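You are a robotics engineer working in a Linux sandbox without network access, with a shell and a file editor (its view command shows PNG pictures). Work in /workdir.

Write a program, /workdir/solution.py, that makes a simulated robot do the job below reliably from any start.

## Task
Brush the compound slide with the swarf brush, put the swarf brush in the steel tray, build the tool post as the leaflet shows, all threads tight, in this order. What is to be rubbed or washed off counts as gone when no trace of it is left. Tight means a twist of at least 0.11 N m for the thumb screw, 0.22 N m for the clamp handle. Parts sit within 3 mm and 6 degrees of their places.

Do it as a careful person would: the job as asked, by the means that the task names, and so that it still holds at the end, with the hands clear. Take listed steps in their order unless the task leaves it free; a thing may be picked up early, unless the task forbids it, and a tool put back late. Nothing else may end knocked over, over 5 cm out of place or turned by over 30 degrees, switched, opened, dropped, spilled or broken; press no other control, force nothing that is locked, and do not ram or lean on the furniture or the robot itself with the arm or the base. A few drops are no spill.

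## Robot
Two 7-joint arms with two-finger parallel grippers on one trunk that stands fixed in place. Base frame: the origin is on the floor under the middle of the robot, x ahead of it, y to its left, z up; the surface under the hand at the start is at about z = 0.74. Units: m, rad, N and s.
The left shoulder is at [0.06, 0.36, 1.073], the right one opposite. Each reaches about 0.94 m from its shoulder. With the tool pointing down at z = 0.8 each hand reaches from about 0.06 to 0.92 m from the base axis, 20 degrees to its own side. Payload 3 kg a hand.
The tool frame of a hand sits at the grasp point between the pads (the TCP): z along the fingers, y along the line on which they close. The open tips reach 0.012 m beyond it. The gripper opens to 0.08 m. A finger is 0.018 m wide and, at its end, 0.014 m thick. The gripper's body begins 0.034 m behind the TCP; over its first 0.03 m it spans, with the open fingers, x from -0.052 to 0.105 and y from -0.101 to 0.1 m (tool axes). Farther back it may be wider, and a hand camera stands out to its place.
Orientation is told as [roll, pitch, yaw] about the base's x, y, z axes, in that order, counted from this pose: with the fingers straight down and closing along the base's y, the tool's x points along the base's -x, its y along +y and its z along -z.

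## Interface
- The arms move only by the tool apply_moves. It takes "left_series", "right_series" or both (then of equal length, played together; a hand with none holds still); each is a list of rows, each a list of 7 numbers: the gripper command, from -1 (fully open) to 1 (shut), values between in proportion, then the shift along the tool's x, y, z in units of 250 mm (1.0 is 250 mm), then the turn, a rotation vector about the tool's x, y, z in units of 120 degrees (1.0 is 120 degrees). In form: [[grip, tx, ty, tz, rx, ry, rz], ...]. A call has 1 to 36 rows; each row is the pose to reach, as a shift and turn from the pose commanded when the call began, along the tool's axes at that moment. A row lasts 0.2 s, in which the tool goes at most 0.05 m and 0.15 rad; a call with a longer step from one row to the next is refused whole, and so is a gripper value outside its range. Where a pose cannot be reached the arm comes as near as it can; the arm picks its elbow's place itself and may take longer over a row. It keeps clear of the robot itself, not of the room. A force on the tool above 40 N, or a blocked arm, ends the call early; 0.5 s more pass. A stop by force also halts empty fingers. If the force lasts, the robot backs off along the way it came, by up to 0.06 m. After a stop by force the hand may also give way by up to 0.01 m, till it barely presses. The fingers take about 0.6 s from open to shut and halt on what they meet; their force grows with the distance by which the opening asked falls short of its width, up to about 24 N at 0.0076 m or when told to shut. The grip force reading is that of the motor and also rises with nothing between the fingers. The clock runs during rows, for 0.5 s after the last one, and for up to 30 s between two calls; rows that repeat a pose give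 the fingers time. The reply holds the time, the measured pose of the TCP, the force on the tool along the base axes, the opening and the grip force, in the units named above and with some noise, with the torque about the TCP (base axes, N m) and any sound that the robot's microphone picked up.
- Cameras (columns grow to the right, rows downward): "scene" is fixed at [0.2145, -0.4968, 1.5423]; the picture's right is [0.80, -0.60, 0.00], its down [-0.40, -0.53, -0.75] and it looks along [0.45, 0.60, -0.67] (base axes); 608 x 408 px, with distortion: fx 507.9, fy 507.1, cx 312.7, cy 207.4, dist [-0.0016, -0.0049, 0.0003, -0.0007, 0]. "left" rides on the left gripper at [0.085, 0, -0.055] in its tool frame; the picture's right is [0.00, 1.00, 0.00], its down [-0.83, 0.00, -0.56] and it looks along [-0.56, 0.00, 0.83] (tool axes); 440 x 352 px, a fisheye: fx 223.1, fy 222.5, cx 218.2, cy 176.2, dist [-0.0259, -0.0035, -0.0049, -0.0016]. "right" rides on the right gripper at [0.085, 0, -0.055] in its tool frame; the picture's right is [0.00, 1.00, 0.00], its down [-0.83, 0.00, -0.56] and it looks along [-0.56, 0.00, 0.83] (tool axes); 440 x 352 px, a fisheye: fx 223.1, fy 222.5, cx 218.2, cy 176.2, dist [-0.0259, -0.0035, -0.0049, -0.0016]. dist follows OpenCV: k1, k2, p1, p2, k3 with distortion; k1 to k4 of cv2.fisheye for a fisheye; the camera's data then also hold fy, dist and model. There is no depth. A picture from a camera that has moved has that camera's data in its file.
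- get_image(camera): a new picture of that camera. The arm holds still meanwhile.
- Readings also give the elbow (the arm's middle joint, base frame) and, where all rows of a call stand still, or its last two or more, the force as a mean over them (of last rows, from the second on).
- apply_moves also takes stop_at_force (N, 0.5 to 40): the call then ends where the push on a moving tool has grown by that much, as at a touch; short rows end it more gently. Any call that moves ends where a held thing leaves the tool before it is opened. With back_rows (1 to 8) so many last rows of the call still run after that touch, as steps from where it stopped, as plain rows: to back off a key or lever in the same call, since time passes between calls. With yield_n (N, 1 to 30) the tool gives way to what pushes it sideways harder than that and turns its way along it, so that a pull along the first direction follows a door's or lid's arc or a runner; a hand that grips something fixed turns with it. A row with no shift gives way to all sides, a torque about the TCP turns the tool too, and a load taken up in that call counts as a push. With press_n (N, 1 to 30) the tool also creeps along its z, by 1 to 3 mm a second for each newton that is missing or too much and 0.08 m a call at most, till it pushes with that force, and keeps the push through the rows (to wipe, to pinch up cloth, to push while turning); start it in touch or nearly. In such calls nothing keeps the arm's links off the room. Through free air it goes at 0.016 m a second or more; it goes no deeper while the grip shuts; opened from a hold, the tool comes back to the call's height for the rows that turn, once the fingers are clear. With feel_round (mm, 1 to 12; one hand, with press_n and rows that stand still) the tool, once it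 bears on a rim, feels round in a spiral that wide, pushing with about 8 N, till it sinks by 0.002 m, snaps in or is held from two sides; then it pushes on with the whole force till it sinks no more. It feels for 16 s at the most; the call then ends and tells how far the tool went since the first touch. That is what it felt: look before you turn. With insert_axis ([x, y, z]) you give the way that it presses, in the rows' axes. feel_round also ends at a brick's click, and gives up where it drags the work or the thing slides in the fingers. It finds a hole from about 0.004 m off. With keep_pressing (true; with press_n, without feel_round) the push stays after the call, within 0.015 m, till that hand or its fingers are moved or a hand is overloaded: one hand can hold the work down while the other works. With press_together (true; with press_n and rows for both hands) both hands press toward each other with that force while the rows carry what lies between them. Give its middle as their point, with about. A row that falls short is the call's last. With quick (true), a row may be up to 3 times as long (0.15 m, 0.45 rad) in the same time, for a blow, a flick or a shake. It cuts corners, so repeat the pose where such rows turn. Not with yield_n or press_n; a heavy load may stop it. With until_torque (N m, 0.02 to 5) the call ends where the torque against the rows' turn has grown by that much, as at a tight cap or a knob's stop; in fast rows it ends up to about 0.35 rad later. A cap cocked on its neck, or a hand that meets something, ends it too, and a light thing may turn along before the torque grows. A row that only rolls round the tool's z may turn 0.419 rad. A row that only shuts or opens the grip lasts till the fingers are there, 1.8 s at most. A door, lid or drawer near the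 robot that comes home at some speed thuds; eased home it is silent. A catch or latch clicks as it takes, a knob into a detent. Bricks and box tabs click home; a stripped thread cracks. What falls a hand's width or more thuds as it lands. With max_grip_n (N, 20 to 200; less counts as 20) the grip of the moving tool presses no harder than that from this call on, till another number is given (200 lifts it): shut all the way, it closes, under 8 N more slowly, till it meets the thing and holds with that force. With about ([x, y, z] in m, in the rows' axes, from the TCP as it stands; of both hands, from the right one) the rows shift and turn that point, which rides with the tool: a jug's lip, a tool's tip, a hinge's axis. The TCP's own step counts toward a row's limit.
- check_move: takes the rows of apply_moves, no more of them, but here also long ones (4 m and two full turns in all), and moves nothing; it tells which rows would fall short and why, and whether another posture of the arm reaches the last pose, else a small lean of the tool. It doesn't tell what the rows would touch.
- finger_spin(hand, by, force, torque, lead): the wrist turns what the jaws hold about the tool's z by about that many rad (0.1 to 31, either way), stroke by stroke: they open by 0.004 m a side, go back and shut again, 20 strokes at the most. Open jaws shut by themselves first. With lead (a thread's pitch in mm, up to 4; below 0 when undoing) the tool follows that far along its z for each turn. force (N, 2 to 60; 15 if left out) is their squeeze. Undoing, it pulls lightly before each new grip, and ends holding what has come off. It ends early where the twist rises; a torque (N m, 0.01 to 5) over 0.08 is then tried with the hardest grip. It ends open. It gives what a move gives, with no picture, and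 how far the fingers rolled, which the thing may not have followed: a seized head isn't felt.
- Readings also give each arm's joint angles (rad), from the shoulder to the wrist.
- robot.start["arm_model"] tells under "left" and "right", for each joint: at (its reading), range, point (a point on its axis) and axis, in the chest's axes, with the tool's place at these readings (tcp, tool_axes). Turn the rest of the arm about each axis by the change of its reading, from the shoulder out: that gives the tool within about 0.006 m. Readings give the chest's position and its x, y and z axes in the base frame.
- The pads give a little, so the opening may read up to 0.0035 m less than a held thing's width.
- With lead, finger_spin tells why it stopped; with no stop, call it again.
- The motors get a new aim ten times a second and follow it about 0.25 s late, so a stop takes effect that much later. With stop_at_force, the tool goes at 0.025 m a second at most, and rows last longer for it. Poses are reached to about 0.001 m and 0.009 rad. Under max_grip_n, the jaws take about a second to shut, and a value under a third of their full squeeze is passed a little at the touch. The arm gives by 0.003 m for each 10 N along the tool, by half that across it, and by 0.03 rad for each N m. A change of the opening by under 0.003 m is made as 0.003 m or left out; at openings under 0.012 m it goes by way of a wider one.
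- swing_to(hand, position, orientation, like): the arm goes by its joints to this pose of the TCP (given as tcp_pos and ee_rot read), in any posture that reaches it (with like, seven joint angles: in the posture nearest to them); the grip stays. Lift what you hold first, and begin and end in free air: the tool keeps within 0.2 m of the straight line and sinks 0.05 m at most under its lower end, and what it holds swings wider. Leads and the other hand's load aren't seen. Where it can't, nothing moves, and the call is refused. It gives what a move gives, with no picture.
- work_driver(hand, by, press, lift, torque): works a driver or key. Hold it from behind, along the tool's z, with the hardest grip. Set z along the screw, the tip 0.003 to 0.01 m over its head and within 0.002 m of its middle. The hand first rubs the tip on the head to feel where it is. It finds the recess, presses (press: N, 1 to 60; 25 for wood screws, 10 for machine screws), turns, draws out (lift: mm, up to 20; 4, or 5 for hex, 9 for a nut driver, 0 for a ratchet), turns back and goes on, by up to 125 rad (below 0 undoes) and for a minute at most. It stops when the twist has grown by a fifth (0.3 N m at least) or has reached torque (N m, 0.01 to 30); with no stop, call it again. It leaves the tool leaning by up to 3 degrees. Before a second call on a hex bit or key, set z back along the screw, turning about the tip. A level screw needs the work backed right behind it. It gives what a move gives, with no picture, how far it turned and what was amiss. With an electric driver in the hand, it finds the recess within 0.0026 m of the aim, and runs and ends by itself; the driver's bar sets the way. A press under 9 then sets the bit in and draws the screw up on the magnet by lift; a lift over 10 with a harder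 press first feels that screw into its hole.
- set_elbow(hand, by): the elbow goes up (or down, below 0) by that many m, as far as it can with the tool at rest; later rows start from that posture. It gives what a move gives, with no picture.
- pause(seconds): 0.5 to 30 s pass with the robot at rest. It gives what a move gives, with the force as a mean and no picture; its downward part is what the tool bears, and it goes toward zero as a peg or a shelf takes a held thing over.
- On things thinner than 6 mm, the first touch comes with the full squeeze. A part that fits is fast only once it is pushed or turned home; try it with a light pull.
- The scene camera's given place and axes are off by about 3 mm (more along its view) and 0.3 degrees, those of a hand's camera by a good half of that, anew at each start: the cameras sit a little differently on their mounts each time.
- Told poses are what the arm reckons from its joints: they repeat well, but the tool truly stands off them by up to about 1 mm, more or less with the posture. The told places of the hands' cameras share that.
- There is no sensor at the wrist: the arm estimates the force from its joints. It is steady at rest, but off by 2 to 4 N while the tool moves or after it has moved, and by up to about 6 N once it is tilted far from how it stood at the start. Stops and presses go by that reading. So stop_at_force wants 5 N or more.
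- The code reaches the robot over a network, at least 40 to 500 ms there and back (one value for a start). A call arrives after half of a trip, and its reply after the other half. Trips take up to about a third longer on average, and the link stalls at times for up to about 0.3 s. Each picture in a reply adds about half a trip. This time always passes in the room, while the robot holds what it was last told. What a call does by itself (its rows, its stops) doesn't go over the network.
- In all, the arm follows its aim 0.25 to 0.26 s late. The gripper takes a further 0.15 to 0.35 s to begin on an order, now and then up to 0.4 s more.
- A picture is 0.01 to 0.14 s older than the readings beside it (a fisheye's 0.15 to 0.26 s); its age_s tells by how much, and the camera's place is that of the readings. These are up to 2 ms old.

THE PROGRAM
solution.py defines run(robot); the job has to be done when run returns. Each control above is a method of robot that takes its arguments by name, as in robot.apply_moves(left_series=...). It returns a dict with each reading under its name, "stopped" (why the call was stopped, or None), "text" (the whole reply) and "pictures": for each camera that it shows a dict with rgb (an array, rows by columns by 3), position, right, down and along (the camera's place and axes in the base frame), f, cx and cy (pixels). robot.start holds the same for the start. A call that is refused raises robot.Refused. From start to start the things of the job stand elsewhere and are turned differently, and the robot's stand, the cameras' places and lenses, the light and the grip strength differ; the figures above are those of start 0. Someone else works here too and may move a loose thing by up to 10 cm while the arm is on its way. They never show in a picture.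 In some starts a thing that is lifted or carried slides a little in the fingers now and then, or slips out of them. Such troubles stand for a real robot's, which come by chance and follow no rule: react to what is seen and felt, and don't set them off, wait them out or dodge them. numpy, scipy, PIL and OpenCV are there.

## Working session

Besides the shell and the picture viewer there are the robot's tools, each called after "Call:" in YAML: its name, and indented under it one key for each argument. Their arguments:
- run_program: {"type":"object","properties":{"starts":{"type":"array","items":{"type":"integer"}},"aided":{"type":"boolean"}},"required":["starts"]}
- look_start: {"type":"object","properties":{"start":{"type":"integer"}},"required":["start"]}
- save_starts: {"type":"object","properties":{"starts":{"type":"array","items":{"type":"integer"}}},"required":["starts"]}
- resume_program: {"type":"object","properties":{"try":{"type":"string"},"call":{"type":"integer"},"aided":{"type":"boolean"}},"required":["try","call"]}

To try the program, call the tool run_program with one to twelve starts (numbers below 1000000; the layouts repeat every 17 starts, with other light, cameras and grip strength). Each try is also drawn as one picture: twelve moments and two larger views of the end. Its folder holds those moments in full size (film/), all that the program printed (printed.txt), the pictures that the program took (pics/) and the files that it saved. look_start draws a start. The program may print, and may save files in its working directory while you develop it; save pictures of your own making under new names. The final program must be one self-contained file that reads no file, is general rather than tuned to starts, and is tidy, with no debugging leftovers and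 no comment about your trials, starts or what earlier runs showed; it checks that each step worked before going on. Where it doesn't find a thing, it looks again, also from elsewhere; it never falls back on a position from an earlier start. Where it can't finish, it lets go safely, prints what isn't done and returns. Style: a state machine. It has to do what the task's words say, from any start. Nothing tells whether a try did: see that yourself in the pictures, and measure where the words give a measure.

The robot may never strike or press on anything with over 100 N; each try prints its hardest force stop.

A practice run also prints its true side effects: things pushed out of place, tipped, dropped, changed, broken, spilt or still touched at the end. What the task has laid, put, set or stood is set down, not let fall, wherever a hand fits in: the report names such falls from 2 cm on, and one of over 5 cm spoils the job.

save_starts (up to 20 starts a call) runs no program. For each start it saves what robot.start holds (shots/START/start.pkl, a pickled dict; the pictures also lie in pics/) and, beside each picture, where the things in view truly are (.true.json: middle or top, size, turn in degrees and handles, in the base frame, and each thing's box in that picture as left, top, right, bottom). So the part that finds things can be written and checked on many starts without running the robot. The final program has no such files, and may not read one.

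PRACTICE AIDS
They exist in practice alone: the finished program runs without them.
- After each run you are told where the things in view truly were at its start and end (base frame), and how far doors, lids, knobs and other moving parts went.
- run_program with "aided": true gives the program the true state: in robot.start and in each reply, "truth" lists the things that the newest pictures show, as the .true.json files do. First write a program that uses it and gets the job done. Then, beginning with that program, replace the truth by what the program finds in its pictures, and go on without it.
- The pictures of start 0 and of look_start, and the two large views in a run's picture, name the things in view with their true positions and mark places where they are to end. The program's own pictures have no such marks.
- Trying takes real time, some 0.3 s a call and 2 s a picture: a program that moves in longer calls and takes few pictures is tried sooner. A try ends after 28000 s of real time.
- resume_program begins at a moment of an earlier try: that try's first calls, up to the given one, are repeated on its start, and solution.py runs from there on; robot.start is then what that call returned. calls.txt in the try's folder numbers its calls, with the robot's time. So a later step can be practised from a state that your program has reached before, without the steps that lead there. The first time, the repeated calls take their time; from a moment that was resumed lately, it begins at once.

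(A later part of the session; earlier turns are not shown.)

```bash
cd /workdir; sed -n 40,125p src/h*.py
```

```text
    widths: np.ndarray
    costs: np.ndarray


def pinch_grasps(kind, pinch, awkward):
    along = pinch.pose[2, 2] > 0.5
    slants = [0] + [side * slant for slant in SLANTS for side in (-1, 1) if slant <= 90 or kind is SCREW and along]
    rolls = (0,) if kind.repeat <= 180 and along else (0, 180)
    aims = np.array([turn('y', 180 - slant) @ turn('z', roll) for slant in slants for roll in rolls])
    anchors = np.array([shift(z=z) for z in ticks(pinch.half[1], 9)])
    asides, depths = ((-6, -3, 0, 3, 6), DEPTHS) if awkward else ((0,), DEPTHS[:7])
    offsets = np.array([shift(aside, 0, -depth) for aside in asides for depth in depths])
    poses = (anchors[:, None, None] @ aims[:, None] @ offsets).reshape(-1, 4, 4)
    patch = np.array([(x, 0, z) for x in ticks(pinch.half[0], 1.5) for z in ticks(pinch.half[1], 0.5)])
    on_pad = apply(inv(poses), patch)[..., ::2] - PAD_MIDDLE
    touching = (np.abs(on_pad) < PAD_HALF - 0.8).all(2)[..., None]
    middle = (on_pad * touching).sum(1) / (touching.sum(1) + 1e-9)
    extent = np.sqrt(12 * ((on_pad - middle[:, None]) ** 2 * touching).sum((1, 2)) / (touching.sum((1, 2)) + 1e-9))
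    costs = pinch.cost + 3 * np.maximum(1 - extent / 10, 0) + 0.5 * (norm(middle) / 8) ** 2
    least = 1.9 if kind is WASHER else 2.9
    poses, costs = pinch.pose @ poses[extent > least], costs[extent > least]
    points = apply(inv(poses), kind.skin[0][thinned(len(kind.skin[0]), 300)])
    points = np.concatenate([points, points + 14 * UP], 1)
    clear = np.min([shape.distance(points).min(1) for shape in hand_kind(pinch.width + 5).shapes], 0) > 1
    return poses[clear], np.full(clear.sum(), float(pinch.width)), costs[clear]


@cache
def grasps_of(kind, awkward=False):
    """The usual holds on a kind of thing, or a choice that also has those with just an edge of the pads."""
    columns = [np.concatenate(parts) for parts in zip(*(pinch_grasps(kind, pinch, awkward) for pinch in PINCHES[kind]))]
    kept = np.sort(np.random.default_rng(0).permutation(len(columns[0]))[:5000])
    return Grasps(*(column[kept] for column in columns))


def symmetries(kind):
    """The turns that leave a thing as it is."""
    spins = SPINS[::int(kind.repeat // 15) or 1]
    return np.concatenate([spins, spins @ turn('x', 180)]) if kind in REVERSIBLE else spins


def alike(kind, poses):
    """For each pair of poses: whether a thing lies the same way in both."""
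    axes = poses[:, :3, 2] if kind.repeat == 0 else poses[:, :3, :3].reshape(-1, 9)
    return norm(axes[:, None] - axes) < 0.01


@dataclass(eq=False)
class Place:
    """Poses in another thing's frame, all as good as each other, where a thing is or may go.

    The hand has to fit in at the shifts in reaches as well. The thing comes down shifted aside, and may catch at
    the heights in catches; where it is keyed, it takes a turn to get past the last of them. Where it is threaded,
    the hand should be able to turn on through the following poses. A bare place takes a thing however it is
    held. Then is where the thing goes next, with the same hold if that can be.
    """
    anchor: Thing
    poses: np.ndarray
    catches: tuple = ()
    reaches: tuple = ()
    aside: tuple = (0, 0, 0)
    keyed: bool = False
    threaded: bool = False
    bare: bool = False
    then: 'Place' = None


def room_for(points, terrain, margins, gaps):
    """For each set of points: the widest margin within which all tops stay the matching gap below them."""
    room, left = np.zeros(len(points)), np.arange(len(points))
    for margin, gap in zip(margins, gaps):
        left = left[(points[left, :, 2] - terrain.height(points[left], margin)).min(1) > gap]
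        room[left] = margin
    return room


def appraise(hands, widths, terrain, arms):
    """For poses of the hand: their cost for each arm, the fingers' room, and the angle of each arm's last joint."""
    tilt, sideways = angle_between(hands[:, :3, 2], -UP), np.degrees(np.arcsin(np.abs(hands[:, 2, 1]).clip(0, 1)))
    cost = np.where((tilt < 68) & (sideways < 32), (tilt / 45) ** 2 + (sideways / 18) ** 2, np.inf)
    room = np.zeros(len(hands))
    for width in np.unique(widths):
        some = np.flatnonzero(np.isfinite(cost) & (widths == width))
        points = apply(hands[some], finger_points(width, width + 5))
        room[some] = room_for(points, terrain, (1, 2, 4, 7), [-0.5] * 4)
        cost[some] += np.interp(room[some], (1, 2, 4, 7), (2.5, 1, 0.3, 0), left=np.inf)
```

```bash
cd /workdir; cat src/j*.py src/k*.py
```

```text
# ---------------------------------------------------------------- keeping the bench up to date from pictures

TOOL_PLAY = (3, 3, 1, 0.01, 0.02, 0.05)
SEAT_PLAY = {RED_TOOL: TOOL_PLAY, BLUE_TOOL: TOOL_PLAY, TURRET: (1, 1, 2, 0.02, 0.02, 0.05)}


def find_bench(views):
    """The board and the leaflet, roughly, from pictures taken high above the table."""
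    face = block((-140, 140), (-360, 285), (-15, 0), 'board')
    poses = spread_over(range(600, 900, 14), range(-350, 350, 14), 755, range(-16, 17, 4))
    pose, contrast = best_rectangle(views, (1, 1, -2), face, poses)
    board = Thing(BOARD, pose)
    outlined = fit({board: LEVEL, **{view.lens: MOUNT for view in views}}, views, [], (10, 6, 3))
    trace('board', board.place, heading(board.pose), contrast, outlined)
    if contrast < 8:
        raise Setback('the board is not found')
    poses = board.pose @ spread_over(range(150, 300, 12), range(-300, 300, 12), -15, range(-20, 21, 4))
    leaflet = Thing(LEAFLET, best_rectangle(views, (0, 0, 1), LEAFLET.shapes[0], poses)[0])
    fit({leaflet: LEVEL * 2}, views, [board], (10, 6, 3))
    return Bench(board, leaflet)


def calibrate(bench, views, arms):
    """Find how the cameras sit on their mounts, from what is known to lie level, and the fingers before them."""
    slack = {thing: LEVEL for thing in [bench.board, bench.leaflet] + bench.spare(SLIDE)}
    fit({**slack, **{arm.lens: MOUNT * 1.5 for arm in arms}}, views, bench.scene(), (5, 3, 2) if bench.things else (8, 5, 3, 2))
    for arm in arms:
        offsets = []
        for view in (view for view in views if view.lens is arm.lens):
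            told = view.hand.pose @ inv(arm.offset)
            pads, hand = Thing(PADS, told), view.hand
            view.hand = Thing(Kind('hand', HOUSING), told)
            fit({pads: pivoting(pads, told, (1, 1.5, 0.7, 0.001, 0.001, 0.001))}, [view], [])
            view.hand = hand
            offsets.append(point_in(inv(told), pads.place))
        arm.pads = np.median(offsets, 0)
        trace('calibration', arm.side, step_between(np.eye(4), arm.lens.pose) * np.repeat([1, 57.3], 3), 'pads', arm.pads, np.std(offsets, 0))


def confirm(bench, thing, views):
    """Fit a thing anew near where it was; tell whether the views still show it there."""
    whole, others = bench.whole(thing), bench.group(thing)
    scene = bench.scene(*others)
    for view in views:
        view.expect(scene)
    if support(whole.kind, whole.pose[None], views)[1][0] < 0.01 * norm(whole.kind.skin[1]).sum():
        return True
    if thing in bench.fitted.values():
        offers = [Thing(whole.kind, whole.pose @ turn('z', angle)) for angle in (0, -4, 4)]
        merits = [fit({offer: LEVEL * (0.12, 0.12, 1, 1, 1, 0.15)}, views, scene) for offer in offers]
        outlined, whole = max(merits), offers[np.argmax(merits)]
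    elif thing.kind in (SLIDE, TRAY):
        outlined = fit({whole: LEVEL * (0.3, 0.3, 1, 1, 1, 0.1)}, views, scene)
    else:
        outlined = refine(whole, views, scene, bench.terrain(*others), (8, 5, 3, 2))[0]
    share = coloured(whole, views)[1]
    trace('confirm', thing.kind.name, outlined, share, step_between(thing.pose, whole.pose) * np.repeat([1, 57.3], 3))
    seen('confirm', views, [whole], scene)
    if outlined + 0.3 * max(share, -0.6) < (0.55 if len(views) > 1 else 0.45) or outlined < 0.35:
        return False
    bench.move(thing, whole.pose)
    return True


def track(bench, thing, views):
    """Follow a thing. If it is gone it is forgotten, unless it carries parts: then they are searched for as a whole."""
    if confirm(bench, thing, nearest_views(views, thing.place + 8 * UP, 4)):
        return
    if thing.kind is SLIDE or len(bench.group(thing)) > 1:
        for whole in search([bench.whole(thing).kind], views, bench.scene(*bench.group(thing))):
            bench.move(thing, whole.pose)
    else:
        bench.things.remove(thing)


def find_things(bench, views, arms):
    """Keep what the views bear out, and search them for all that is missing."""
    for thing in [thing for thing in bench.things if thing not in bench.fitted.values()]:
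        track(bench, thing, views)
    for any_look, tier in [(False, tier) for tier in TIERS] + [(True, sum(TIERS, []))]:
        missing = list((Counter(tier) - Counter(thing.kind for thing in bench.things)).elements())
        if missing:
            bench.things += search(missing, views, bench.scene(), any_look)
        if SLIDE in missing and not bench.fitted:
            calibrate(bench, views, arms)
    trace('found', len(bench.things), 'missing', [kind.name for kind in Counter(sum(TIERS, [])) - Counter(thing.kind for thing in bench.things)])


def check_hold(bench, arm, view):
    """Find how the load lies between the pads: as it was grasped, unless the view speaks clearly for a slip."""
    load, pads, scene = arm.load, arm.pose @ shift(z=4), bench.scene(arm.load)
    grasped = Thing(load.kind, arm.pose @ arm.grasped)
    view.expect(scene)

    def in_sight(thing):
        return len(find_edges(view, thing, scene + [thing], 2).points)

    def tried(pose, spreads, reaches):
        thing = Thing(load.kind, pose)
        outlined = fit({thing: pivoting(thing, pads, spreads)}, [view], scene, reaches)
        slip = step_between(pads, thing.pose @ inv(grasped.pose) @ pads)
        merit = (outlined - 0.35 + 0.3 * coloured(thing, [view])[1]) * min(in_sight(thing) / (in_sight(grasped) + 1), 1)
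        return merit - 0.012 * norm(slip[:3]) - 0.25 * norm(slip[3:]), thing.pose

    slides = [pads @ shift(x, 0, z) @ turn('y', angle) @ inv(pads) @ grasped.pose
              for x in (-10, -5, 0, 5, 10) for z in (-4, 0, 4, 8) for angle in range(-42, 43, 6)]
    gained, shown = support(load.kind, np.array(slides), [view], 3)
    starts = [grasped.pose, load.pose] + [slides[i] for i in np.argsort(-gained / (shown + shown.mean() + 1e-6))[:3]]
    kept = tried(grasped.pose, (0.3, 0.3, 0.3, 0.005, 0.005, 0.005), (3, 2))
    slid = max((tried(pose, (2, 0.3, 2, 0.01, 0.12, 0.01), (8, 5, 3, 2)) for pose in starts), key=lambda offer: offer[0])
    moved = norm(apply(slid[1] - grasped.pose, load.kind.skin[0])).max()
    if max(kept[0], slid[0]) > 0.15:
        load.pose = (slid if slid[0] > kept[0] + 0.15 and moved > 2.7 else kept)[1]
    trace('hold', load.kind.name, 'kept', kept[0], 'slid', slid[0], step_between(np.eye(4), inv(pads) @ slid[1] @ inv(grasped.pose) @ pads)[[0, 2, 4]] * (1, 1, 57.3), 'SLID' if load.pose is slid[1] else '', 'opening', arm.opening)
    seen('hold', [view], [load], scene)
    arm.hold = inv(arm.pose) @ load.pose


def misfit(bench, part, seated, views):
    """Fit a part that should sit at one of these poses; tell how far off it is, where 1 is just allowed."""
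    scene, whole = bench.scene(*bench.group(part)), bench.whole(part)
    for view in views:
        view.expect(scene)
    spreads = SEAT_PLAY.get(part.kind, (0.5, 0.5, 2, 0.02, 0.02, 0.05))

    def tried(pose, start):
        found = Thing(whole.kind, pose @ start)
        outlined = fit({found: pivoting(found, pose, spreads)}, views, scene, (8, 5, 3, 2))
        return outlined + 0.3 * coloured(found, views)[1], outlined, found, pose

    starts = [turn('z', angle) for angle in ((0, -4, 4) if part.kind in SEAT_PLAY else (0,))]
    if part.kind in TOOLS:
        strays = spread_over(range(-28, 29, 4), range(-8, 9, 2), 0, range(-15, 16, 3))
        starts.append(strays[np.argmax(support(part.kind, seated[0] @ strays, views, 3)[0])])
    offers = itertools.starmap(tried, itertools.product(seated, starts))
    _, outlined, found, pose = max(offers, key=lambda offer: offer[0])
    off = step_between(pose, found.pose)
    trace('seat', part.kind.name, outlined, coloured(found, views)[1], off * np.repeat([1, 57.3], 3))
    seen('seat', views, [found], scene)
    if outlined < 0.35:
        return np.inf
    bench.move(part, nudged(pose, off * (1, 1, 0, 0, 0, 1)))
    return max(norm(off[:3]) / 3, np.degrees(norm(off[3:])) / 6)


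def swarf_grain(slide, view):
    """The fine light and dark pattern on the part of the slide where the swarf lies, zero where it is hidden."""
    xs, ys = np.mgrid[-46:46:0.7, -40:40:0.7]
    points = apply(slide.pose, SWARF + np.dstack([xs, ys, 0 * xs]))
    pixels = view.project(points)
    shown = sample(view.depth, pixels) > norm(points - view.eye) - 5
    inside = ndimage.binary_erosion(shown, iterations=4) & (np.abs(xs) < 36) & (np.abs(ys) < 30.5)
    light = np.log(sample(view.rgb, pixels).mean(2) + 10) * inside
    fine, coarse = (ndimage.gaussian_filter(light, width) / (ndimage.gaussian_filter(1.0 * inside, width) + 1e-6)
                    for width in (0.8, 2.4))
    swarfed(light, (fine - coarse) * inside)
    return (fine - coarse) * inside


def swarf_left(first, now):
    """The share of its first pattern that is left in the worst quarter of the swarf; what is hidden counts as left."""
    both = (first != 0) & (now != 0)
    quarters = [(xs, ys) for xs in (slice(66), slice(66, None)) for ys in (slice(57), slice(57, None))]
    shares = [(first * now)[part].sum() / (first * first * both)[part].sum() if both[part].sum() > 300 else 1.0
              for part in quarters if np.count_nonzero(first[part]) > 600]
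    trace('swarf left', np.array(shares), [int(both[part].sum()) for part in quarters])
    return max(shares, default=1.0)


# ---------------------------------------------------------------- taking, placing and turning

DOWN = turn('y', 180)
SURVEY_LANES = {'left': (260, 130, 0), 'right': (-390, -260, -130)}
PITCH, MOST_TWIST = 1.5, 0.6
# Where else to try when a part lands on a rim: along the line of sight, which is less sure, and across it.
PECKS = np.array(sorted(((1.15 * (x + y % 2 / 2), y) for x in range(-6, 7) for y in range(-3, 4)),
                        key=lambda at: np.hypot(at[0], 1.4 * at[1]))[1:61])


def spiral(hand, middle, angle, pitch=0.0, pace=21):
    """Poses that turn the hand clockwise about the vertical through a point, sinking by the pitch for each turn."""
    angles = np.linspace(0, angle, int(abs(angle) // (pace if hand[2, 2] < -0.9999 else min(pace, 8))) + 2)[1:]
    return [shift(z=-pitch * part / 360) @ twirled(hand, middle, -part) for part in angles]


def clockwise(first, second):
    """The angle, from -90 on, by which the second direction lies clockwise of the first when seen from above."""
    return (np.degrees(np.arctan2(first[1], first[0]) - np.arctan2(second[1], second[0])) + 90) % 360 - 90


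class Worker:
    """Works on the bench with one arm at a time, while the other one waits aside."""

    def __init__(self, robot):
        self.arms = [Arm(robot, 'left'), Arm(robot, 'right')]
        self.out, self.bench = list(self.arms), None

    def park(self, arm):
        if arm in self.out:
            terrain = self.bench.terrain(arm.load) if self.bench else Terrain(arm.pose[:3, 3], [])
            arm.travel(shift(470, 500 if arm.side == 'left' else -500, 1060) @ DOWN, terrain, 60)
            self.out.remove(arm)

    def use(self, arm):
        for other in self.arms:
            if other is not arm:
                self.park(other)
        self.out = [arm]

    def look(self, arm):
        view = arm.view()
        view.expect(self.bench.scene())
        return view

    def look_from(self, arm, pose):
        """A view from this pose, or from one higher up and nearer the shoulder where that is needed."""
        inward, terrain = unit((arm.chain.points[0] - pose[:3, 3]) * (1, 1, 0)), self.bench.terrain()
        poses = np.array([arm.raised(shift(*inward * way) @ pose, terrain) for way in range(0, 200, 20)])
        arm.travel(poses[np.argmin(arm.chain.solve(poses)[1] + 0.25 * np.arange(len(poses)))], terrain, 60)
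        return self.look(arm)

    def look_around(self, aside):
        """Views of the whole bench from its near and from its far side, with their lanes shifted aside."""
        views = []
        for arm in sorted(self.arms, key=lambda arm: arm not in self.out):
            self.use(arm)
            arm.set_opening(WIDE_OPEN)
            lanes = SURVEY_LANES[arm.side]
            poses = [shift(-85, y + aside, 135) @ DOWN for y in lanes]
            poses += [shift(17, y + aside, 130) @ turn('y', -15) @ turn('z', 180) @ DOWN for y in lanes[::-1]]
            views += [self.look_from(arm, self.bench.board.pose @ pose) for pose in poses]
        return views

    def look_over(self, arm, hand):
        """Views of what is before the hand at this pose: from above on either side, and from close by."""
        side = np.sign(dot(hand[:3, 1], arm.pose[:3, 3] - hand[:3, 3]) + 1e-9)
        poses = [shift(z=80) @ hand @ shift(y=80 * way) for way in (side, -side)]
        return [self.look_from(arm, pose) for pose in poses + [shift(z=25) @ hand @ shift(z=-BACK_OFF)]]

    def locate(self, thing, views):
        if not confirm(self.bench, thing, views):
            raise Setback(f'the {thing.kind.name} is no longer where it was')

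    def take(self, thing, route):
        """Look at the thing closely, grip it and lift it clear; returns the arm that holds it."""
        pick = route.pick(thing)
        self.use(pick.arm)
        pick.arm.set_opening(max(pick.opening, 40))
        self.locate(thing, self.look_over(pick.arm, pick.hand))
        pick = route.pick(thing)
        arm = pick.arm
        self.reach(arm, pick.hand, pick.opening)
        arm.set_opening(0)
        trace('grip', thing.kind.name, arm.opening, 'for', pick.width, arm.force)
        missed = point_in(inv(arm.pose), pick.hand[:3, 3]) * (1, 0, 1)
        arm.square = arm.holds(pick.width)
        if not arm.square and (arm.opening < 3 or abs(arm.opening - pick.width) > 8 or not arm.feel(shift(z=6) @ arm.pose, 2, 16)):
            raise Setback(f'the {thing.kind.name} is not between the fingers as meant')
        arm.load, arm.width = thing, pick.width if arm.square else arm.opening + 1
        arm.hold = arm.grasped = shift(*missed) @ pick.hold
        arm.move(shift(z=12) @ arm.pose, arm.raised(arm.pose, route.terrain, 20), stride=12)
        self.feel_load(arm)
        return arm

    def reach(self, arm, hand, opening):
        """Bring the opened fingers in along their length."""
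        self.use(arm)
        before, terrain = hand @ shift(z=-BACK_OFF), self.bench.terrain()
        arm.set_opening(opening)
        arm.travel(arm.raised(before, terrain), terrain, 20)
        arm.move(before, stride=20)
        arm.feel(hand, 3, TOUCH + 2)
        trace('reached', arm.stopped or '', point_in(inv(arm.pose), hand[:3, 3]))
        if arm.short_of(hand) > 2.5:
            raise Setback('the fingers do not get round the thing')

    @staticmethod
    def feel_load(arm):
        if abs(arm.opening + 1 - arm.width) > 4:
            raise Setback(f'the {arm.load.kind.name} has slipped in the fingers')

    def check_load(self, arm):
        """Make sure that the load is still held, and see how; returns the view."""
        self.feel_load(arm)
        view = self.look(arm)
        check_hold(self.bench, arm, view)
        return view

    def carry(self, arm, route):
        """Bring the load over the place where it is best put, and make sure of both; returns the drop."""
        def hand():
            return shift(*drop.place.anchor.pose[:3, :3] @ drop.place.aside) @ drop.pose @ inv(arm.hold)

        drop = route.drop(arm)
        for _ in range(3):
            planned = hand()
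            arm.travel(arm.raised(planned, route.terrain), route.terrain, 20)
            view = self.check_load(arm)
            if drop.place.anchor is not self.bench.board:
                self.locate(drop.place.anchor, [view])
            change = step_between(planned, hand())
            if norm(change[:3]) < 3 and norm(change[3:]) < 0.08:
                break
            drop = route.drop(arm)
        return drop

    def bring(self, thing, goal, doubt):
        """Take a thing to its goal, by way of stops if need be; returns the arm, which still holds it, and the drop."""
        for _ in range(4):
            terrain = self.bench.terrain(thing)
            route = Route(thing.kind, goal, self.bench.stops(thing, terrain), terrain, self.arms, doubt)
            arm = next((arm for arm in self.arms if arm.load is thing), None) or self.take(thing, route)
            drop = self.deliver(arm, route)
            if drop.place is goal:
                return arm, drop
            self.leave(arm, drop)
        raise Setback(f'no hold is found to bring the {thing.kind.name} to its place')

    def deliver(self, arm, route):
        """Carry the load on and, unless it is to work there, let it down; if it misses at first, look once more."""
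        drop = self.carry(arm, route)
        if not drop.place.reaches and not self.lower(arm, drop, insist=False):
            drop = self.carry(arm, route)
            self.lower(arm, drop, insist=True)
        return drop

    def lower(self, arm, drop, insist):
        """Let the load down until it bears at its place, feeling for the way in where it catches above that.

        Unless told to insist, it gives up, and tells so, if the load lands on the first rim.
        """
        place, goal = drop.place, drop.pose @ inv(arm.hold)
        start, free = shift(*place.anchor.pose[:3, :3] @ place.aside) @ goal, max(place.catches, default=8) + 7
        arm.move(*(shift(z=height) @ start for height in (max(arm.pose[2, 3] - goal[2, 3], free), free + 12, free)))
        if any(place.aside):
            self.slide_in(arm, shift(z=2.5) @ start, shift(z=2.5) @ goal)
        across = unit(goal[:3, 1] * (1, 1, 0))
        shifts = iter([shift(*aside) for aside in PECKS @ [np.cross(across, UP), across]])
        twirls = iter([twirled(np.eye(4), drop.pose[:3, 3], way * angle) for angle in (2, 4, 6, 8) for way in (1, -1)])
        aim, jams, home = goal, 0, drop.lift + (3.5 if place.catches else 15)
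        while (height := self.sink(arm, aim, place.catches)) > home or drop.run and not self.thread_on(arm, drop.run):
            rims = [catch for catch in place.catches if -6 < height - catch < (np.inf if catch == place.catches[0] else 3)]
            if rims and rims[0] == place.catches[0] and not insist:
                return False
            if rims:
                changes = twirls if place.keyed and rims[0] == place.catches[-1] else shifts
                aim = self.peck(arm, (change @ goal for change in changes), height)
            elif place.catches and (jams := jams + 1) < 3:
                arm.feel(shift(z=max(height - 8, -2)) @ aim, 0.7, 2 * TOUCH)
                trace('pushed', (arm.pose - aim)[:3, 3], arm.force)
            else:
                raise Setback(f'the {arm.load.kind.name} does not go down to its place')
        if place.catches and not drop.run:
            self.check_load(arm)
            off, tilt = norm(arm.load.place - drop.pose[:3, 3]), angle_between(arm.load.pose[:3, 2], drop.pose[:3, 2])
            if off > drop.lift + 7 or tilt > 20:
                raise Setback(f'the {arm.load.kind.name} has given way in the fingers')
        return True

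    @staticmethod
    def slide_in(arm, start, end):
        arm.feel(start, 4)
        arm.feel(end, 1.5)
        trace('slid in', arm.stopped, (arm.pose - end)[:3, 3], arm.force)
        if arm.short_of(end) > 2.5:
            raise Setback(f'the {arm.load.kind.name} does not go into its slot')

    @staticmethod
    def sink(arm, aim, catches):
        """Go down, slowest past the catches, until the load bears or is past the aim; returns the height over that."""
        heights = [arm.pose[2, 3] - aim[2, 3]]
        while heights[-1] > -4:
            heights.append(heights[-1] - (0.7 if any(-3 < heights[-1] - catch < 5 for catch in (*catches, 0)) else 2.2))
        arm.play([shift(z=height) @ aim for height in heights + heights[-1:]], stop_at_force=TOUCH)
        trace('sank', (arm.stopped or 'free')[:18], (arm.pose - aim)[:3, 3], arm.force, arm.opening)
        return arm.pose[2, 3] - aim[2, 3]

    @staticmethod
    def peck(arm, aims, height):
        """Try the aims gently in turn, from a rim at this height; returns the first at which the load goes in."""
        for aim in aims:
            lifted = shift(z=aim[2, 3] + height + 2 - arm.pose[2, 3]) @ arm.pose
            poses = [lifted] * 2 + [shift(z=height + above) @ aim for above in (2, 2, 0.5, -1, -2.2, -2.2)]
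            arm.play(poses, stop_at_force=3 * TOUCH)
            trace('peck', (arm.pose - aim)[:3, 3] - height * UP, arm.force, arm.stopped)
            if arm.pose[2, 3] - aim[2, 3] < height - 1.6:
                return aim
        raise Setback(f'the {arm.load.kind.name} does not find its way in')

    def thread_on(self, arm, run):
        """Turn the load by the run, and tell whether it then withstands a light pull; if not, turn it back."""
        start, middle = arm.pose, arm.load.place
        self.stroke(arm, middle, run)
        lifted = shift(z=5) @ arm.pose
        caught = not arm.feel(lifted, 0.7) and arm.short_of(lifted) > 2.5
        trace('pulled', caught, arm.short_of(lifted), arm.force)
        if not caught:
            arm.move(lifted, shift(z=5) @ start)
        return caught

    @staticmethod
    def let_go(arm, opening):
        arm.set_opening(opening)
        arm.load = None
        arm.move(arm.pose @ shift(z=-BACK_OFF), stride=10, slack=10)

    def leave(self, arm, drop):
        thing = arm.load
        self.let_go(arm, drop.opening)
        thing.pose = drop.pose

    def put_away(self, arm, doubt):
        """Set the load down at a stop, or, if it is not held as it should be, by touch on a bare spot."""
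        thing, terrain = arm.load, self.bench.terrain(arm.load)
        arm.move(arm.raised(arm.pose, terrain, 10), stride=10, slack=30)
        stops = self.bench.stops(thing, terrain)
        try:
            self.feel_load(arm)
            self.leave(arm, self.deliver(arm, Route(thing.kind, stops[0], stops[1:], terrain, self.arms, doubt)))
        except Setback:
            spots = apply(self.bench.board.pose, self.bench.bare_spots(terrain))
            spot = min(spots, key=lambda spot: norm(spot - arm.chain.points[0]))
            hand = shift(*spot) @ turn('z', heading(arm.pose @ DOWN)) @ DOWN
            arm.travel(arm.raised(hand, terrain, 60), terrain, 20)
            arm.feel(hand, 2.5)
            self.let_go(arm, arm.opening + 12)

    def look_at_swarf(self, arm, vantage, terrain):
        slide = self.bench.the(SLIDE)
        arm.travel(arm.raised(slide.pose @ vantage, terrain), terrain, 60)
        view = self.check_load(arm)
        self.locate(slide, [view])
        view.expect(self.bench.scene())
        return swarf_grain(slide, view)

    @staticmethod
    def sweep(arm, drop, deeper):
        """One bout of strokes to and fro over the swarf."""
        slide, terrain = drop.place.anchor, drop.route.terrain
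        middle = shift(z=drop.lift - deeper) @ drop.local @ inv(arm.hold)
        arm.travel(arm.raised(slide.pose @ middle, terrain), terrain, 20)
        arm.move(slide.pose @ middle, stride=10, slack=10)
        arm.move(*[slide.pose @ shift(*corner) @ middle for corner in [*STROKES, (0, 0)]], stride=16, slack=10)
        arm.move(shift(z=40) @ arm.pose, stride=16, slack=20)

    def reach_fitted(self, part, doubt, threaded=False):
        """Bring the fingers round a part that is fitted; returns the pick, and how far the part can be turned then."""
        grasps = grasps_of(part.kind)
        upright = np.flatnonzero((grasps.poses[:, 2, 2] < -0.78) & (grasps.widths == grasps.widths[0]))
        firm = upright[np.argsort(grasps.costs[upright])[:700]]
        grasps = Grasps(grasps.poses[firm], grasps.widths[firm], grasps.costs[firm])
        place = Place(part, SPINS if threaded else symmetries(part.kind), threaded=threaded)
        table = Table(place, grasps, self.bench.terrain(part), self.arms)
        costs = table.costs[..., :len(symmetries(part.kind))] + (grasps.costs + doubt(*table.costs.shape[:2]))[..., None]
        costs += [[[2 * (arm not in self.out)]] for arm in self.arms]
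        cost, index = cheapest(costs)
        if np.isinf(cost):
            raise Setback(f'no way is found to grip the {part.kind.name}')
        opening = np.roll(table.openings[index[1]], -index[2])[:table.runs[index] + 1].min()
        trace('plan stroke', self.arms[index[0]].side, cost, 'tilt', angle_between(table.hands[index[1:]][:3, 2], -UP), 'run', 15 * table.runs[index], 'opening', opening, grasps.poses[index[1]][:3, 3], heading(grasps.poses[index[1]]))
        pick = Pick(self.arms[index[0]], table.hands[index[1:]], opening, inv(grasps.poses[index[1]]), grasps.widths[0])
        self.reach(pick.arm, pick.hand, pick.opening)
        return pick, 15 * table.runs[index]

    @staticmethod
    def grip_anew(pick, part, turned=0.0):
        """Shut the fingers at the pick, to which they go back, opened, if they have turned a round part from there."""
        arm = pick.arm
        back = [arm.aim @ arm.offset, *spiral(pick.hand, part.place, turned)[-2::-1]] if turned else []
        arm.follow([*back, pick.hand, pick.hand], 4, [pick.opening] * (len(back) + 1) + [0])
        trace('grip', part.kind.name, arm.opening, arm.force)
        if not arm.holds(pick.width):
            raise Setback(f'the {part.kind.name} is not between the fingers as meant')

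    @staticmethod
    def stroke(arm, middle, run, twist=MOST_TWIST, pace=21):
        """Turn the hand about a point by the run, or until it is resisted with the twist; returns the angle."""
        start = arm.pose
        arm.play(spiral(start, middle, run, PITCH, pace), until_torque=twist)
        trace('stroke', twist, run, clockwise(start[:3, 1], arm.pose[:3, 1]), 'torque', arm.torque, 'force', arm.force, 'STOP' if arm.stopped else '')
        return clockwise(start[:3, 1], arm.pose[:3, 1])

    def nudge(self, part, pose, doubt):
        """Grip a fitted part and slide it the little way to this pose."""
        pick, _ = self.reach_fitted(part, doubt)
        self.grip_anew(pick, part)
        pick.arm.feel(pose @ inv(part.pose) @ pick.hand, 1, 2 * TOUCH)
        self.bench.move(part, pose)
        self.let_go(pick.arm, pick.opening)

    def look_at_post(self):
        """Views of the tool post from the near side, by the arm that is at work."""
        arm, middle = self.out[0], self.bench.the(TURRET).place
        arm.set_opening(WIDE_OPEN)
        return [self.look_from(arm, shift(*middle + (-30, way, 110)) @ turn('z', -way / 2) @ DOWN) for way in (70, 0, -70)]
```

```bash
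cd /workdir; cat src/l*.py; cat tools/hooks.py; cat /tmp/x_tight.py; cat tools/lg.sh
```

```text
# ---------------------------------------------------------------- the job

class State(Enum):
    ORIENT = 'find the board'
    SURVEY = 'find the things'
    SECURE = 'stand the leaning screws in their rack'
    BRUSH = 'brush the compound slide'
    STOW = 'put the swarf brush in the tray'
    FIT = 'fit'
    ALIGN = 'align'
    SCREW_IN = 'screw in'
    TIGHTEN = 'tighten'
    CLAMP = 'screw down'
    INSPECT = 'inspect the tool post'
    RECOVER = 'empty the hands'
    FINISH = 'take the hands away'
    DONE = 'end'


@dataclass(eq=False)
class Step:
    state: State
    seat: Seat = None
    done: bool = False

    def __str__(self):
        return f'{self.state.value} the {self.seat.kind.name}' if self.seat else self.state.value


def all_steps():
    """The job in the leaflet's order. Screwing shakes what is loose, so each part is aligned just before it is clamped."""
    pin, sleeve, turret, red, blue, *screws, washer, collar, handle = SEATS
    steps = [Step(State.BRUSH), Step(State.STOW)] + [Step(State.FIT, seat) for seat in (pin, sleeve, turret, red, blue)]
    for states in ((State.FIT, State.SCREW_IN), (State.TIGHTEN,)):
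        for screw, tool in itertools.zip_longest(screws, (blue, red)):
            steps += [Step(State.ALIGN, tool)] if tool else []
            steps += [Step(state, screw) for state in states]
    steps += [Step(State.ALIGN, turret)] + [Step(State.FIT, seat) for seat in (washer, collar, handle)]
    return steps + [Step(State.CLAMP, handle), Step(State.INSPECT)]


class Job(Worker):
    """The state machine: each state's method does its step, checks it and names the next state."""
    TRIES = 6

    def __init__(self, robot):
        super().__init__(robot)
        self.robot = robot
        self.steps, self.secured, self.turned = all_steps(), set(), Counter()
        self.setbacks, self.chance = Counter(), np.random.default_rng(0)
        self.surveys = 0
        self.swarf = self.vantage = self.unproven = None
        self.faults = []

    def run(self):
        state = State.ORIENT
        while state is not State.DONE:
            try:
                enter(self, state)
                state = getattr(self, state.name.lower())()
            except Setback as setback:
                print(f'{state.name.lower()}: {setback}')
                trace('SETBACK', setback)
                self.setbacks[self.stage()] += 1
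                state = State.RECOVER if self.tries() <= self.TRIES + 1 else State.DONE
        undone = [str(step) for step in self.open_steps()] + self.faults
        print('Not done: ' + '; '.join(undone) if undone else 'The job is done.')

    def open_steps(self):
        fitted = self.bench.fitted if self.bench else {}
        return [step for step in self.steps if not (step.seat in fitted if step.state is State.FIT else step.done)]

    @property
    def step(self):
        return next(iter(self.open_steps()), None)

    def stage(self):
        return self.step, len(self.secured)

    def tries(self):
        return self.setbacks[self.stage()]

    def doubt(self, *shape):
        """Chance costs, so that what has failed is not tried in just the same way again."""
        return self.chance.uniform(0, min(self.tries(), 2), shape)

    def leaning(self):
        """The screws that lie against an edge, off which they may slip and roll away."""
        tilts = {screw: angle_between(screw.pose[:3, 2], UP) for screw in self.bench.spare(SCREW)}
        return [screw for screw, tilt in tilts.items()
                if screw not in self.secured and min(abs(tilt - rest) for rest in SCREW.rests) > 5]

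    def due(self):
        if self.leaning():
            return State.SECURE
        return self.step.state if self.step else State.FINISH

    def advance(self):
        self.step.done, self.unproven = True, None
        return self.due()

    def sits(self, views):
        """Whether the views show the unproven part in its seat, as far down as it has been screwed."""
        seat, part = self.unproven
        left = max(1 - self.turned[seat] / seat.turns, 0) if seat.twist else 0
        seated = shift(z=seat.short * left) @ self.bench.seat_pose(seat)
        poses = [seated]
        if part.kind is HANDLE:
            poses = [seated @ turn('z', heading(inv(seated) @ part.pose)), on_stand(HANDLE, seated, views)[0]]
        allowed = 2.5 if part.kind in TOOLS else 1.3 if part.kind is TURRET else 0.95
        return misfit(self.bench, part, poses, views) < allowed

    def prove(self, arm):
        """See that the unproven part sits, from where the hand is, and from either side of that if it must be."""
        seat, part = self.unproven
        above, views = arm.pose, [self.look_from(arm, arm.pose)]
        if seat in self.bench.fitted:
            self.locate(self.bench.the(seat.carrier), views)
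        if not self.sits(views):
            arm.set_opening(WIDE_OPEN)
            if not self.sits(views + [self.look_from(arm, shift(z=30) @ above @ shift(y=way)) for way in (60, -60)]):
                raise Setback(f'the {part.kind.name} does not sit in its place')

    def orient(self):
        if self.tries():
            for arm in self.arms:
                self.park(arm)
        self.bench = find_bench([arm.view(None if self.tries() else self.robot.start['pictures'][arm.side]) for arm in self.arms])
        return State.SURVEY

    def survey(self):
        views = self.look_around((0, 45, -45)[self.surveys % 3])
        if not self.surveys:
            calibrate(self.bench, views, self.arms)
        if self.unproven:
            seat, part = self.unproven
            for carrier in dict.fromkeys((SLIDE, seat.carrier)):
                track(self.bench, self.bench.the(carrier), views)
            if self.sits(nearest_views(views, self.bench.seat_pose(seat)[:3, 3], 4)):
                self.bench.fitted[seat] = part
            elif part.kind is not HANDLE:
                self.bench.fitted.pop(seat, None)
            self.unproven = None
        find_things(self.bench, views, self.arms)
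        for arm in self.arms:
            arm.offset = shift(*arm.pads)
        self.surveys += 1
        return self.due()

    def secure(self):
        screw = self.leaning()[0]
        holes = self.bench.stands(screw)
        if holes and self.tries() < 3:
            self.leave(*self.bring(screw, holes[0], self.doubt))
        self.secured.add(screw)
        return self.due()

    def brush(self):
        """Sweep ever deeper until two looks in a row find no swarf, or only the slide's own pattern stays."""
        brush, slide = self.bench.the(BRUSH), self.bench.the(SLIDE)
        arm, drop = self.bring(brush, self.bench.sweep(self.bench.terrain(brush)), self.doubt)
        terrain = drop.route.terrain
        if self.swarf is None:
            points = apply(slide.pose, SWARF + [(x, y, 0.5) for x in ticks(40, 12) for y in ticks(34, 12)])
            self.vantage = inv(slide.pose) @ arm.vantage(points, terrain)
            self.swarf = self.look_at_swarf(arm, self.vantage, terrain)
        left = [1.0]
        for deeper in DIPS:
            drop = drop.route.drop(arm)
            if drop.place is not drop.route.goal:
                raise Setback('the swarf brush has turned in the fingers')
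            self.sweep(arm, drop, deeper)
            left.append(swarf_left(self.swarf, self.look_at_swarf(arm, self.vantage, terrain)))
            if max(left[-2:]) < 0.3:
                break
        if left[-1] > 0.6 or left[-2] - left[-1] > 0.3:
            raise Setback('some swarf does not come off')
        return self.advance()

    def stow(self):
        brush = self.bench.the(BRUSH)
        arm, drop = self.bring(brush, self.bench.tray_place(), self.doubt)
        self.leave(arm, drop)
        self.locate(brush, [self.look_from(arm, shift(z=70) @ arm.pose)])
        if not self.bench.in_tray(brush):
            raise Setback('the swarf brush does not lie in the tray')
        return self.advance()

    def fit(self):
        seat = self.step.seat
        parts = self.bench.spare(seat.kind)
        if not parts:
            raise Setback(f'no {seat.kind.name} is found')
        for step in self.steps:
            step.done &= step.seat is not seat
        part = parts[self.tries() // 2 % len(parts)]
        arm, drop = self.bring(part, self.bench.goal(seat), self.doubt)
        self.unproven, self.turned[seat] = (seat, part), drop.run / 360
        self.let_go(arm, drop.opening)
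        self.prove(arm)
        self.bench.fitted[seat], self.unproven = part, None
        return self.due()

    def align(self):
        seat = self.step.seat
        part = self.bench.fitted[seat]
        for limit in (0.45, 0.55, 0.7):
            views = self.look_at_post()
            if seat.carrier is TURRET:
                self.locate(self.bench.the(TURRET), views)
            off = misfit(self.bench, part, [self.bench.seat_pose(seat)], views)
            if off < limit or off < 1 and self.tries():
                return self.advance()
            if np.isinf(off):
                self.unproven = (seat, part) if part.kind in TOOLS else None
                break
            self.nudge(part, self.bench.seat_pose(seat), self.doubt)
        raise Setback(f'the {part.kind.name} does not stay in its place')

    def screw_in(self):
        """Give a screw all its turns and a little more."""
        seat = self.step.seat
        screw = self.bench.fitted[seat]
        self.unproven, screw.pose = (seat, screw), shift(z=self.bench.seat_pose(seat)[2, 3] + 2 - screw.place[2]) @ screw.pose
        pick, run = self.reach_fitted(screw, self.doubt, threaded=True)
        angle = 0
        while (way := min(run, 360 * (seat.turns - self.turned[seat]) + 60)) > 10:
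            self.grip_anew(pick, screw, angle)
            angle = self.stroke(pick.arm, screw.place, way)
            self.turned[seat] += (way - 2) / 360
        self.let_go(pick.arm, pick.opening)
        self.prove(pick.arm)
        return self.advance()

    def tighten(self):
        """Go on until two strokes in a row are resisted at once with the twist, and then till the fingers slip."""
        seat = self.step.seat
        screw = self.bench.fitted[seat]
        pick, run = self.reach_fitted(screw, self.doubt, threaded=True)
        angles = [0]
        while len(angles) < 3 or max(angles[-2:]) > 26:
            if sum(angles) > 720:
                raise Setback('the thumb screw does not get tight')
            self.grip_anew(pick, screw, angles[-1])
            angles.append(self.stroke(pick.arm, screw.place, run, seat.twist))
        self.stroke(pick.arm, screw.place, run - angles[-1], pace=8)
        self.let_go(pick.arm, pick.opening)
        self.locate(self.bench.the(TURRET), [self.look_from(pick.arm, pick.arm.pose)])
        return self.advance()

    def clamp(self):
        """Turn the handle by its hub, in slow strokes, until one is resisted with the twist and the next one at once."""
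        seat, stops = self.step.seat, []
        handle = self.bench.fitted[seat]
        self.unproven = seat, handle
        while len(stops) < 2 or stops[-1] > 20:
            if self.turned[seat] > seat.turns + 1.5:
                self.turned[seat] = seat.turns
                raise Setback('the clamp handle does not get tight')
            pick, run = self.reach_fitted(handle, self.doubt, threaded=True)
            self.grip_anew(pick, handle)
            angle = self.stroke(pick.arm, handle.place, run, seat.twist, pace=5)
            self.turned[seat] += max(angle, 20) / 360
            stops = stops + [angle] if pick.arm.stopped and self.turned[seat] > seat.turns - 0.3 else []
            if stops:
                self.stroke(pick.arm, handle.place, 10, pace=5)
            handle.pose = handle.pose @ turn('z', -angle)
            self.let_go(pick.arm, pick.opening)
            self.prove(pick.arm)
        return self.advance()

    def inspect(self):
        """See that the later steps have left the earlier parts in their places."""
        views = self.look_at_post()
        self.locate(self.bench.the(SLIDE), views)
        for seat, part in self.bench.fitted.items():
            if TURRET in (seat.kind, seat.carrier) and misfit(self.bench, part, [self.bench.seat_pose(seat)], views) > 1:
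                self.faults.append(f'keep the {part.kind.name} in its place')
        return self.advance()

    def recover(self):
        """Empty the hands and take them off the work."""
        for arm in self.out:
            arm.rest()
            holding = arm.asked == 0 and arm.opening > 1
            if holding and arm.load and arm.load not in (self.unproven or ()):
                self.put_away(arm, self.doubt)
            elif holding:
                self.let_go(arm, arm.opening + 5)
            elif self.bench:
                arm.load = None
                arm.feel(arm.pose @ shift(z=-BACK_OFF), 5, 15)
        if self.tries() >= self.TRIES:
            return State.FINISH
        return State.SURVEY if self.bench else State.ORIENT

    def finish(self):
        for arm in self.arms:
            self.park(arm)
        return State.DONE


def run(robot):
    Job(robot).run()


# ================= development hooks (not part of the final program)
import pickle, time, os, sys, traceback
np.set_printoptions(precision=2, suppress=True, linewidth=200)
_log = open('log.txt', 'w'); _D = dict(n=0, t=0.0, truth=[], seen=0, t0=time.time())
def trace(*a):
    print(f"[{_D['n']} {_D['t']:.0f}s]", *[np.round(x, 2) if isinstance(x, (np.ndarray, float)) else x for x in a], file=_log, flush=True)
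def offered(*a): pass
_SW = []
def swarfed(light, band):
    _SW.append(np.vstack([np.exp(light) * 1.5, 128 + band * 900]).clip(0, 255).astype(np.uint8)); cv2.imwrite('sw.png', np.hstack(_SW))
def notes(text): return ' | '.join(l for l in text.split('\n') if not l.startswith(('left_', 'right_', 'chest', 'time')) and 'joints allow' not in l)[:300]
_NAMES = {'steel tray': 'tray', 'blue turning tool': 'blue tool', 'red turning tool': 'red tool'}
_MID = {'thumb screw': (0, 0, -15), 'compound slide': (-60, 0, 22.3), 'tray': (0, 0, 9), 'swarf brush': (-30, 0, 0), 'blue tool': (3, 0, 0), 'red tool': (3, 0, 0), 'clamp handle': (33, 0, 9)}
def _true(t):
    c = point_in(t.pose, _MID.get(t.kind.name, (0, 0, 0))); best = None
    for x in _D['truth']:
        if _NAMES.get(x['name'], x['name']) == t.kind.name and 'centre' in x:
            e = c - np.array(x['centre']) * 1000
            if best is None or norm(e) < norm(best[0]): best = (e, x)
    return '' if best is None else f"err {best[0].round(1)} tilt {angle_between(t.pose[:3, 2], UP):.0f}/{best[1].get('tilt')} yaw {heading(t.pose):.0f}/{best[1].get('yaw')} z {best[1]['centre'][2]} {best[1].get('now', '')}"
def truth_of(arm, t): return ''
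def seen(tag, views, things, scene):
    ims = []
    for v in views[:4]:
        c = v.project(things[0].place); half = int(np.clip(things[0].kind.radius * 1.3 * 223 / norm(v.eye - things[0].place), 40, 130)); s = 160 / half
        M = np.array([[s, 0, -(c[0] - half) * s], [0, s, -(c[1] - half) * s]])
        im = cv2.warpAffine(v.rgb.astype(np.uint8), M, (320, 320), flags=cv2.INTER_CUBIC)
        for t in things:
            for u in v.project(find_edges(v, t, scene + things, 2).points) @ M[:, :2].T + M[:, 2]: cv2.circle(im, (int(u[0] * 8), int(u[1] * 8)), 6, (0, 255, 255), -1, cv2.LINE_AA, 3)
        ims.append(im)
    cv2.imwrite(f"v{_D['n']:04d}_{tag}_{things[0].kind.name.split()[-1]}_{_D['seen']}.png", np.hstack(ims)[:, :, ::-1]); _D['seen'] += 1
    if _D['truth']: trace('     truth', things[0].kind.name, _true(things[0]))
_view = Arm.view; _meta = open('views.pkl', 'wb')
def _logged_view(arm, picture=None):
    v = _view(arm, picture)
    pickle.dump(dict(n=_D['n'], side=arm.side, told=v.told, rgb=cv2.imencode('.png', v.rgb.round().astype(np.uint8))[1], hand=arm.pose, opening=arm.opening, hold=arm.hold, load=arm.load and arm.load.kind.name, lens=arm.lens.pose, truth=_D['truth']), _meta); _meta.flush()
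    return v
Arm.view = _logged_view
class _Spy:
    def __init__(s, robot): s.robot, s.start, s.Refused = robot, robot.start, robot.Refused
    def __getattr__(s, name):
        def call(**k):
            r = getattr(s.robot, name)(**k); _D['n'] += 1; _D['t'] = r.get('time', _D['t']) or _D['t']
            if name == 'get_image' and r.get('truth'): _D['truth'] = r['truth']['things'] if isinstance(r['truth'], dict) else r['truth']
            if name != 'get_image' and (any(w in r['text'] for w in ('out of reach', 'other arm', 'sound', 'heard', 'microphone')) or r['stopped'] and 'stop_at_force' not in k and 'feel_round' not in k): trace('   !!', r['stopped'], notes(r['text']))
            return r
        return call
_SHARED = {f'k{k.name}': k for k in globals().copy().values() if isinstance(k, Kind)} | {f's{i}': s for i, s in enumerate(SEATS)}
class _P(pickle.Pickler):
    def persistent_id(s, o):
        if isinstance(o, _Spy): return 'robot'
        return next((n for n, x in _SHARED.items() if x is o), None) if isinstance(o, (Kind, Seat)) else None
    def reducer_override(s, o):
        if isinstance(o, type) and o.__name__ in globals() and globals()[o.__name__] is o and o.__module__ == __name__: return eval, (f'__import__("builtins")._G["{o.__name__}"]',)
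        return NotImplemented
import builtins; builtins._G = globals()
def enter(job, state):
    trace('====', state.name, (job.step.seat.kind.name if job.step and job.step.seat else ''), f"real {time.time() - _D['t0']:.0f}s")
    with open(f"state{_D['n']:04d}.pkl", 'wb') as f: _P(f).dump((job.__dict__, state.name))
def run(robot):
    spy = _Spy(robot)
    try:
        if RESUME:
            u = pickle.Unpickler(open(RESUME, 'rb')); u.persistent_load = lambda n: spy if n == 'robot' else _SHARED[n]
            job = Job.__new__(Job); d, name = u.load(); job.__dict__.update(d); _D['n'] = int(RESUME[-8:-4])
            Job.orient = lambda self: State[name]; globals().get('experiment', Job.run)(job)
        else: Job(spy).run()
    except Exception:
        trace(traceback.format_exc()); raise
    trace('END', f"real {time.time() - _D['t0']:.0f}s")
def _ty(t):
    import re
    m = re.search(r'yaw \S+/(\S+)', _true(t)); return float(m[1]) if m and m[1] != 'None' else np.nan
def _wrap(name):
    old = getattr(Job, name)
    def new(self):
        seat = self.step.seat; nxt = old(self)
        if seat.kind is SCREW:
            s, t = self.bench.fitted[seat], self.bench.the(TURRET); i = SEATS.index(seat) - 5
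            trace('REL', i, name, (_ty(s) - _ty(t)) % 360, 'turret', _ty(t))
            if name == 'tighten' and i in (1, 3):
                pick, run = self.reach_fitted(s, self.doubt, threaded=True)
                self.grip_anew(pick, s); self.stroke(pick.arm, s.place, run); self.let_go(pick.arm, pick.opening); self.look_from(pick.arm, pick.arm.pose)
                trace('REL', i, 'check', (_ty(s) - _ty(t)) % 360, 'turret', _ty(t))
        return nxt
    setattr(Job, name, new)
for _n in ('fit', 'screw_in', 'tighten'): _wrap(_n)
#!/bin/bash
# lg.sh run [from] [to] : compact log
awk -v a=${2:-0} -v b=${3:-99999} '{n=substr($1,2)+0} n>=a && n<=b' /workdir/runs/$1/log.txt | sed -e "s/; the commanded pose [a-z ,']*//" -e 's/\[ */[/g; s/  */ /g; s/ \]/]/g' | cut -c1-${W:-190}
```

```bash
cd /workdir; grep -n "REL" runs/034*/log.txt | sed 's/runs.034_//; s/log.txt:[0-9]*://' | awk '{print $1,$2,$4,$5,$6,$8}' | paste - - - - | cut -c1-220; grep -n "SETBACK\|!!" runs/034*/log.txt | grep -v "torque\|twist" | sed 's/runs.034_//' | cut -c1-220
```

```text
start37/[230 559s] 0 fit 73.0 90.0	start37/[272 706s] 0 screw_in 51.0 86.0	start37/[399 1016s] 1 fit 192.0 86.0	start37/[441 1118s] 1 screw_in 171.0 84.0
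start37/[545 1378s] 2 fit 37.0 84.0	start37/[587 1523s] 2 screw_in 14.0 83.0	start37/[609 1566s] 3 fit 224.0 83.0	start37/[651 1669s] 3 screw_in 199.0 83.0
start37/[671 1710s] 0 tighten 47.0 83.0	start37/[691 1754s] 1 tighten 168.0 84.0	start37/[701 1773s] 1 check 165.0 83.0	start37/[714 1796s] 2 tighten 10.0 83.0
start37/[727 1824s] 3 tighten 197.0 83.0	start37/[737 1844s] 3 check 194.0 83.0	start39/[304 717s] 0 fit 332.0 -89.0	start39/[347 822s] 0 screw_in 309.0 -93.0
start39/[388 908s] 1 fit 11.0 -94.0	start39/[439 1075s] 1 screw_in 343.0 -97.0	start39/[461 1116s] 2 fit 27.0 -97.0	start39/[511 1226s] 2 screw_in 1.0 -97.0
start39/[536 1280s] 3 fit 23.0 -97.0	start39/[581 1433s] 3 screw_in 357.0 -97.0	start39/[602 1477s] 0 tighten 304.0 -97.0	start39/[705 1680s] 1 tighten 339.0 -97.0
start39/[715 1699s] 1 check 337.0 -97.0	start39/[728 1723s] 2 tighten 357.0 -97.0	start39/[741 1747s] 3 tighten 354.0 -97.0	start39/[751 1765s] 3 check 352.0 -97.0
start57/[351 809s] 0 fit 289.0 125.0	start57/[393 907s] 0 screw_in 264.0 121.0	start57/[446 1019s] 1 fit 32.0 120.0	start57/[526 1228s] 1 screw_in 4.0 118.0
start57/[606 1405s] 2 fit 306.0 118.0	start57/[651 1560s] 2 screw_in 279.0 118.0	start65/[457 1001s] 0 fit 310.0 -90.0	start65/[499 1094s] 0 screw_in 292.0 -93.0
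start65/[549 1191s] 1 fit 237.0 -93.0	start65/[591 1286s] 1 screw_in 219.0 -97.0	start65/[634 1376s] 2 fit 11.0 -97.0	start65/[676 1469s] 2 screw_in 352.0 -97.0
start65/[708 1535s] 3 fit 265.0 -97.0	start65/[758 1693s] 3 screw_in 243.0 -97.0	start65/[781 1739s] 0 tighten 288.0 -96.0	start65/[801 1775s] 1 tighten 218.0 -97.0
start65/[811 1793s] 1 check 215.0 -97.0	start65/[824 1816s] 2 tighten 350.0 -97.0	start65/[837 1839s] 3 tighten 245.0 -97.0	start65/[847 1858s] 3 check 242.0 -97.0
start37/log.txt:228:[322 843s] SETBACK the thumb screw is no longer where it was
start37/log.txt:332:[458 1177s]    !! stopped in row 4 (right hand): the held thing left the tool; the commanded pose is now the measured one stopped in row 4 (right hand): the held thing left the tool; the commanded pos
start37/log.txt:333:[458 1177s] SETBACK the right arm was held up: stopped in row 4 (right hand): the held thing left the tool; the commanded pose is now the measured one
start39/log.txt:167:[248 599s] SETBACK the thumb screw is no longer where it was
start39/log.txt:509:[647 1561s] SETBACK the red tool does not stay in its place
start39/log.txt:625:[813 1885s] SETBACK the spacing collar is not between the fingers as meant
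start57/log.txt:190:[273 638s] SETBACK the thumb screw is no longer where it was
start57/log.txt:412:[540 1256s]    !! stopped in row 6 (left hand): the held thing left the tool; the commanded pose is now the measured one stopped in row 6 (left hand): the held thing left the tool; the commanded pose 
start57/log.txt:413:[540 1256s] SETBACK the left arm was held up: stopped in row 6 (left hand): the held thing left the tool; the commanded pose is now the measured one
start57/log.txt:415:[541 1258s]    !! None heard: thud, thud, thud, thud
start57/log.txt:512:[658 1572s] SETBACK the thumb screw is no longer where it was
start57/log.txt:531:[690 1636s] SETBACK no thumb screw is found
start57/log.txt:548:[723 1713s] SETBACK no thumb screw is found
start57/log.txt:569:[760 1796s] SETBACK no thumb screw is found
start57/log.txt:586:[793 1872s] SETBACK no thumb screw is found
start57/log.txt:603:[826 1948s] SETBACK no thumb screw is found
start65/log.txt:103:[140 327s] SETBACK the index pin has given way in the fingers
start65/log.txt:225:[285 640s]    !! stopped in row 3 (right hand): the held thing left the tool; the commanded pose is now the measured one stopped in row 3 (right hand): the held thing left the tool; the commanded pose
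start65/log.txt:226:[285 640s] SETBACK the right arm was held up: stopped in row 3 (right hand): the held thing left the tool; the commanded pose is now the measured one
start65/log.txt:307:[399 880s] SETBACK the thumb screw is no longer where it was
start65/log.txt:767:[960 2103s]    !! stopped in row 6 (right hand): the held thing left the tool; the commanded pose is now the measured one stopped in row 6 (right hand): the held thing left the tool; the commanded pos
start65/log.txt:768:[960 2103s] SETBACK the right arm was held up: stopped in row 6 (right hand): the held thing left the tool; the commanded pose is now the measured one
```

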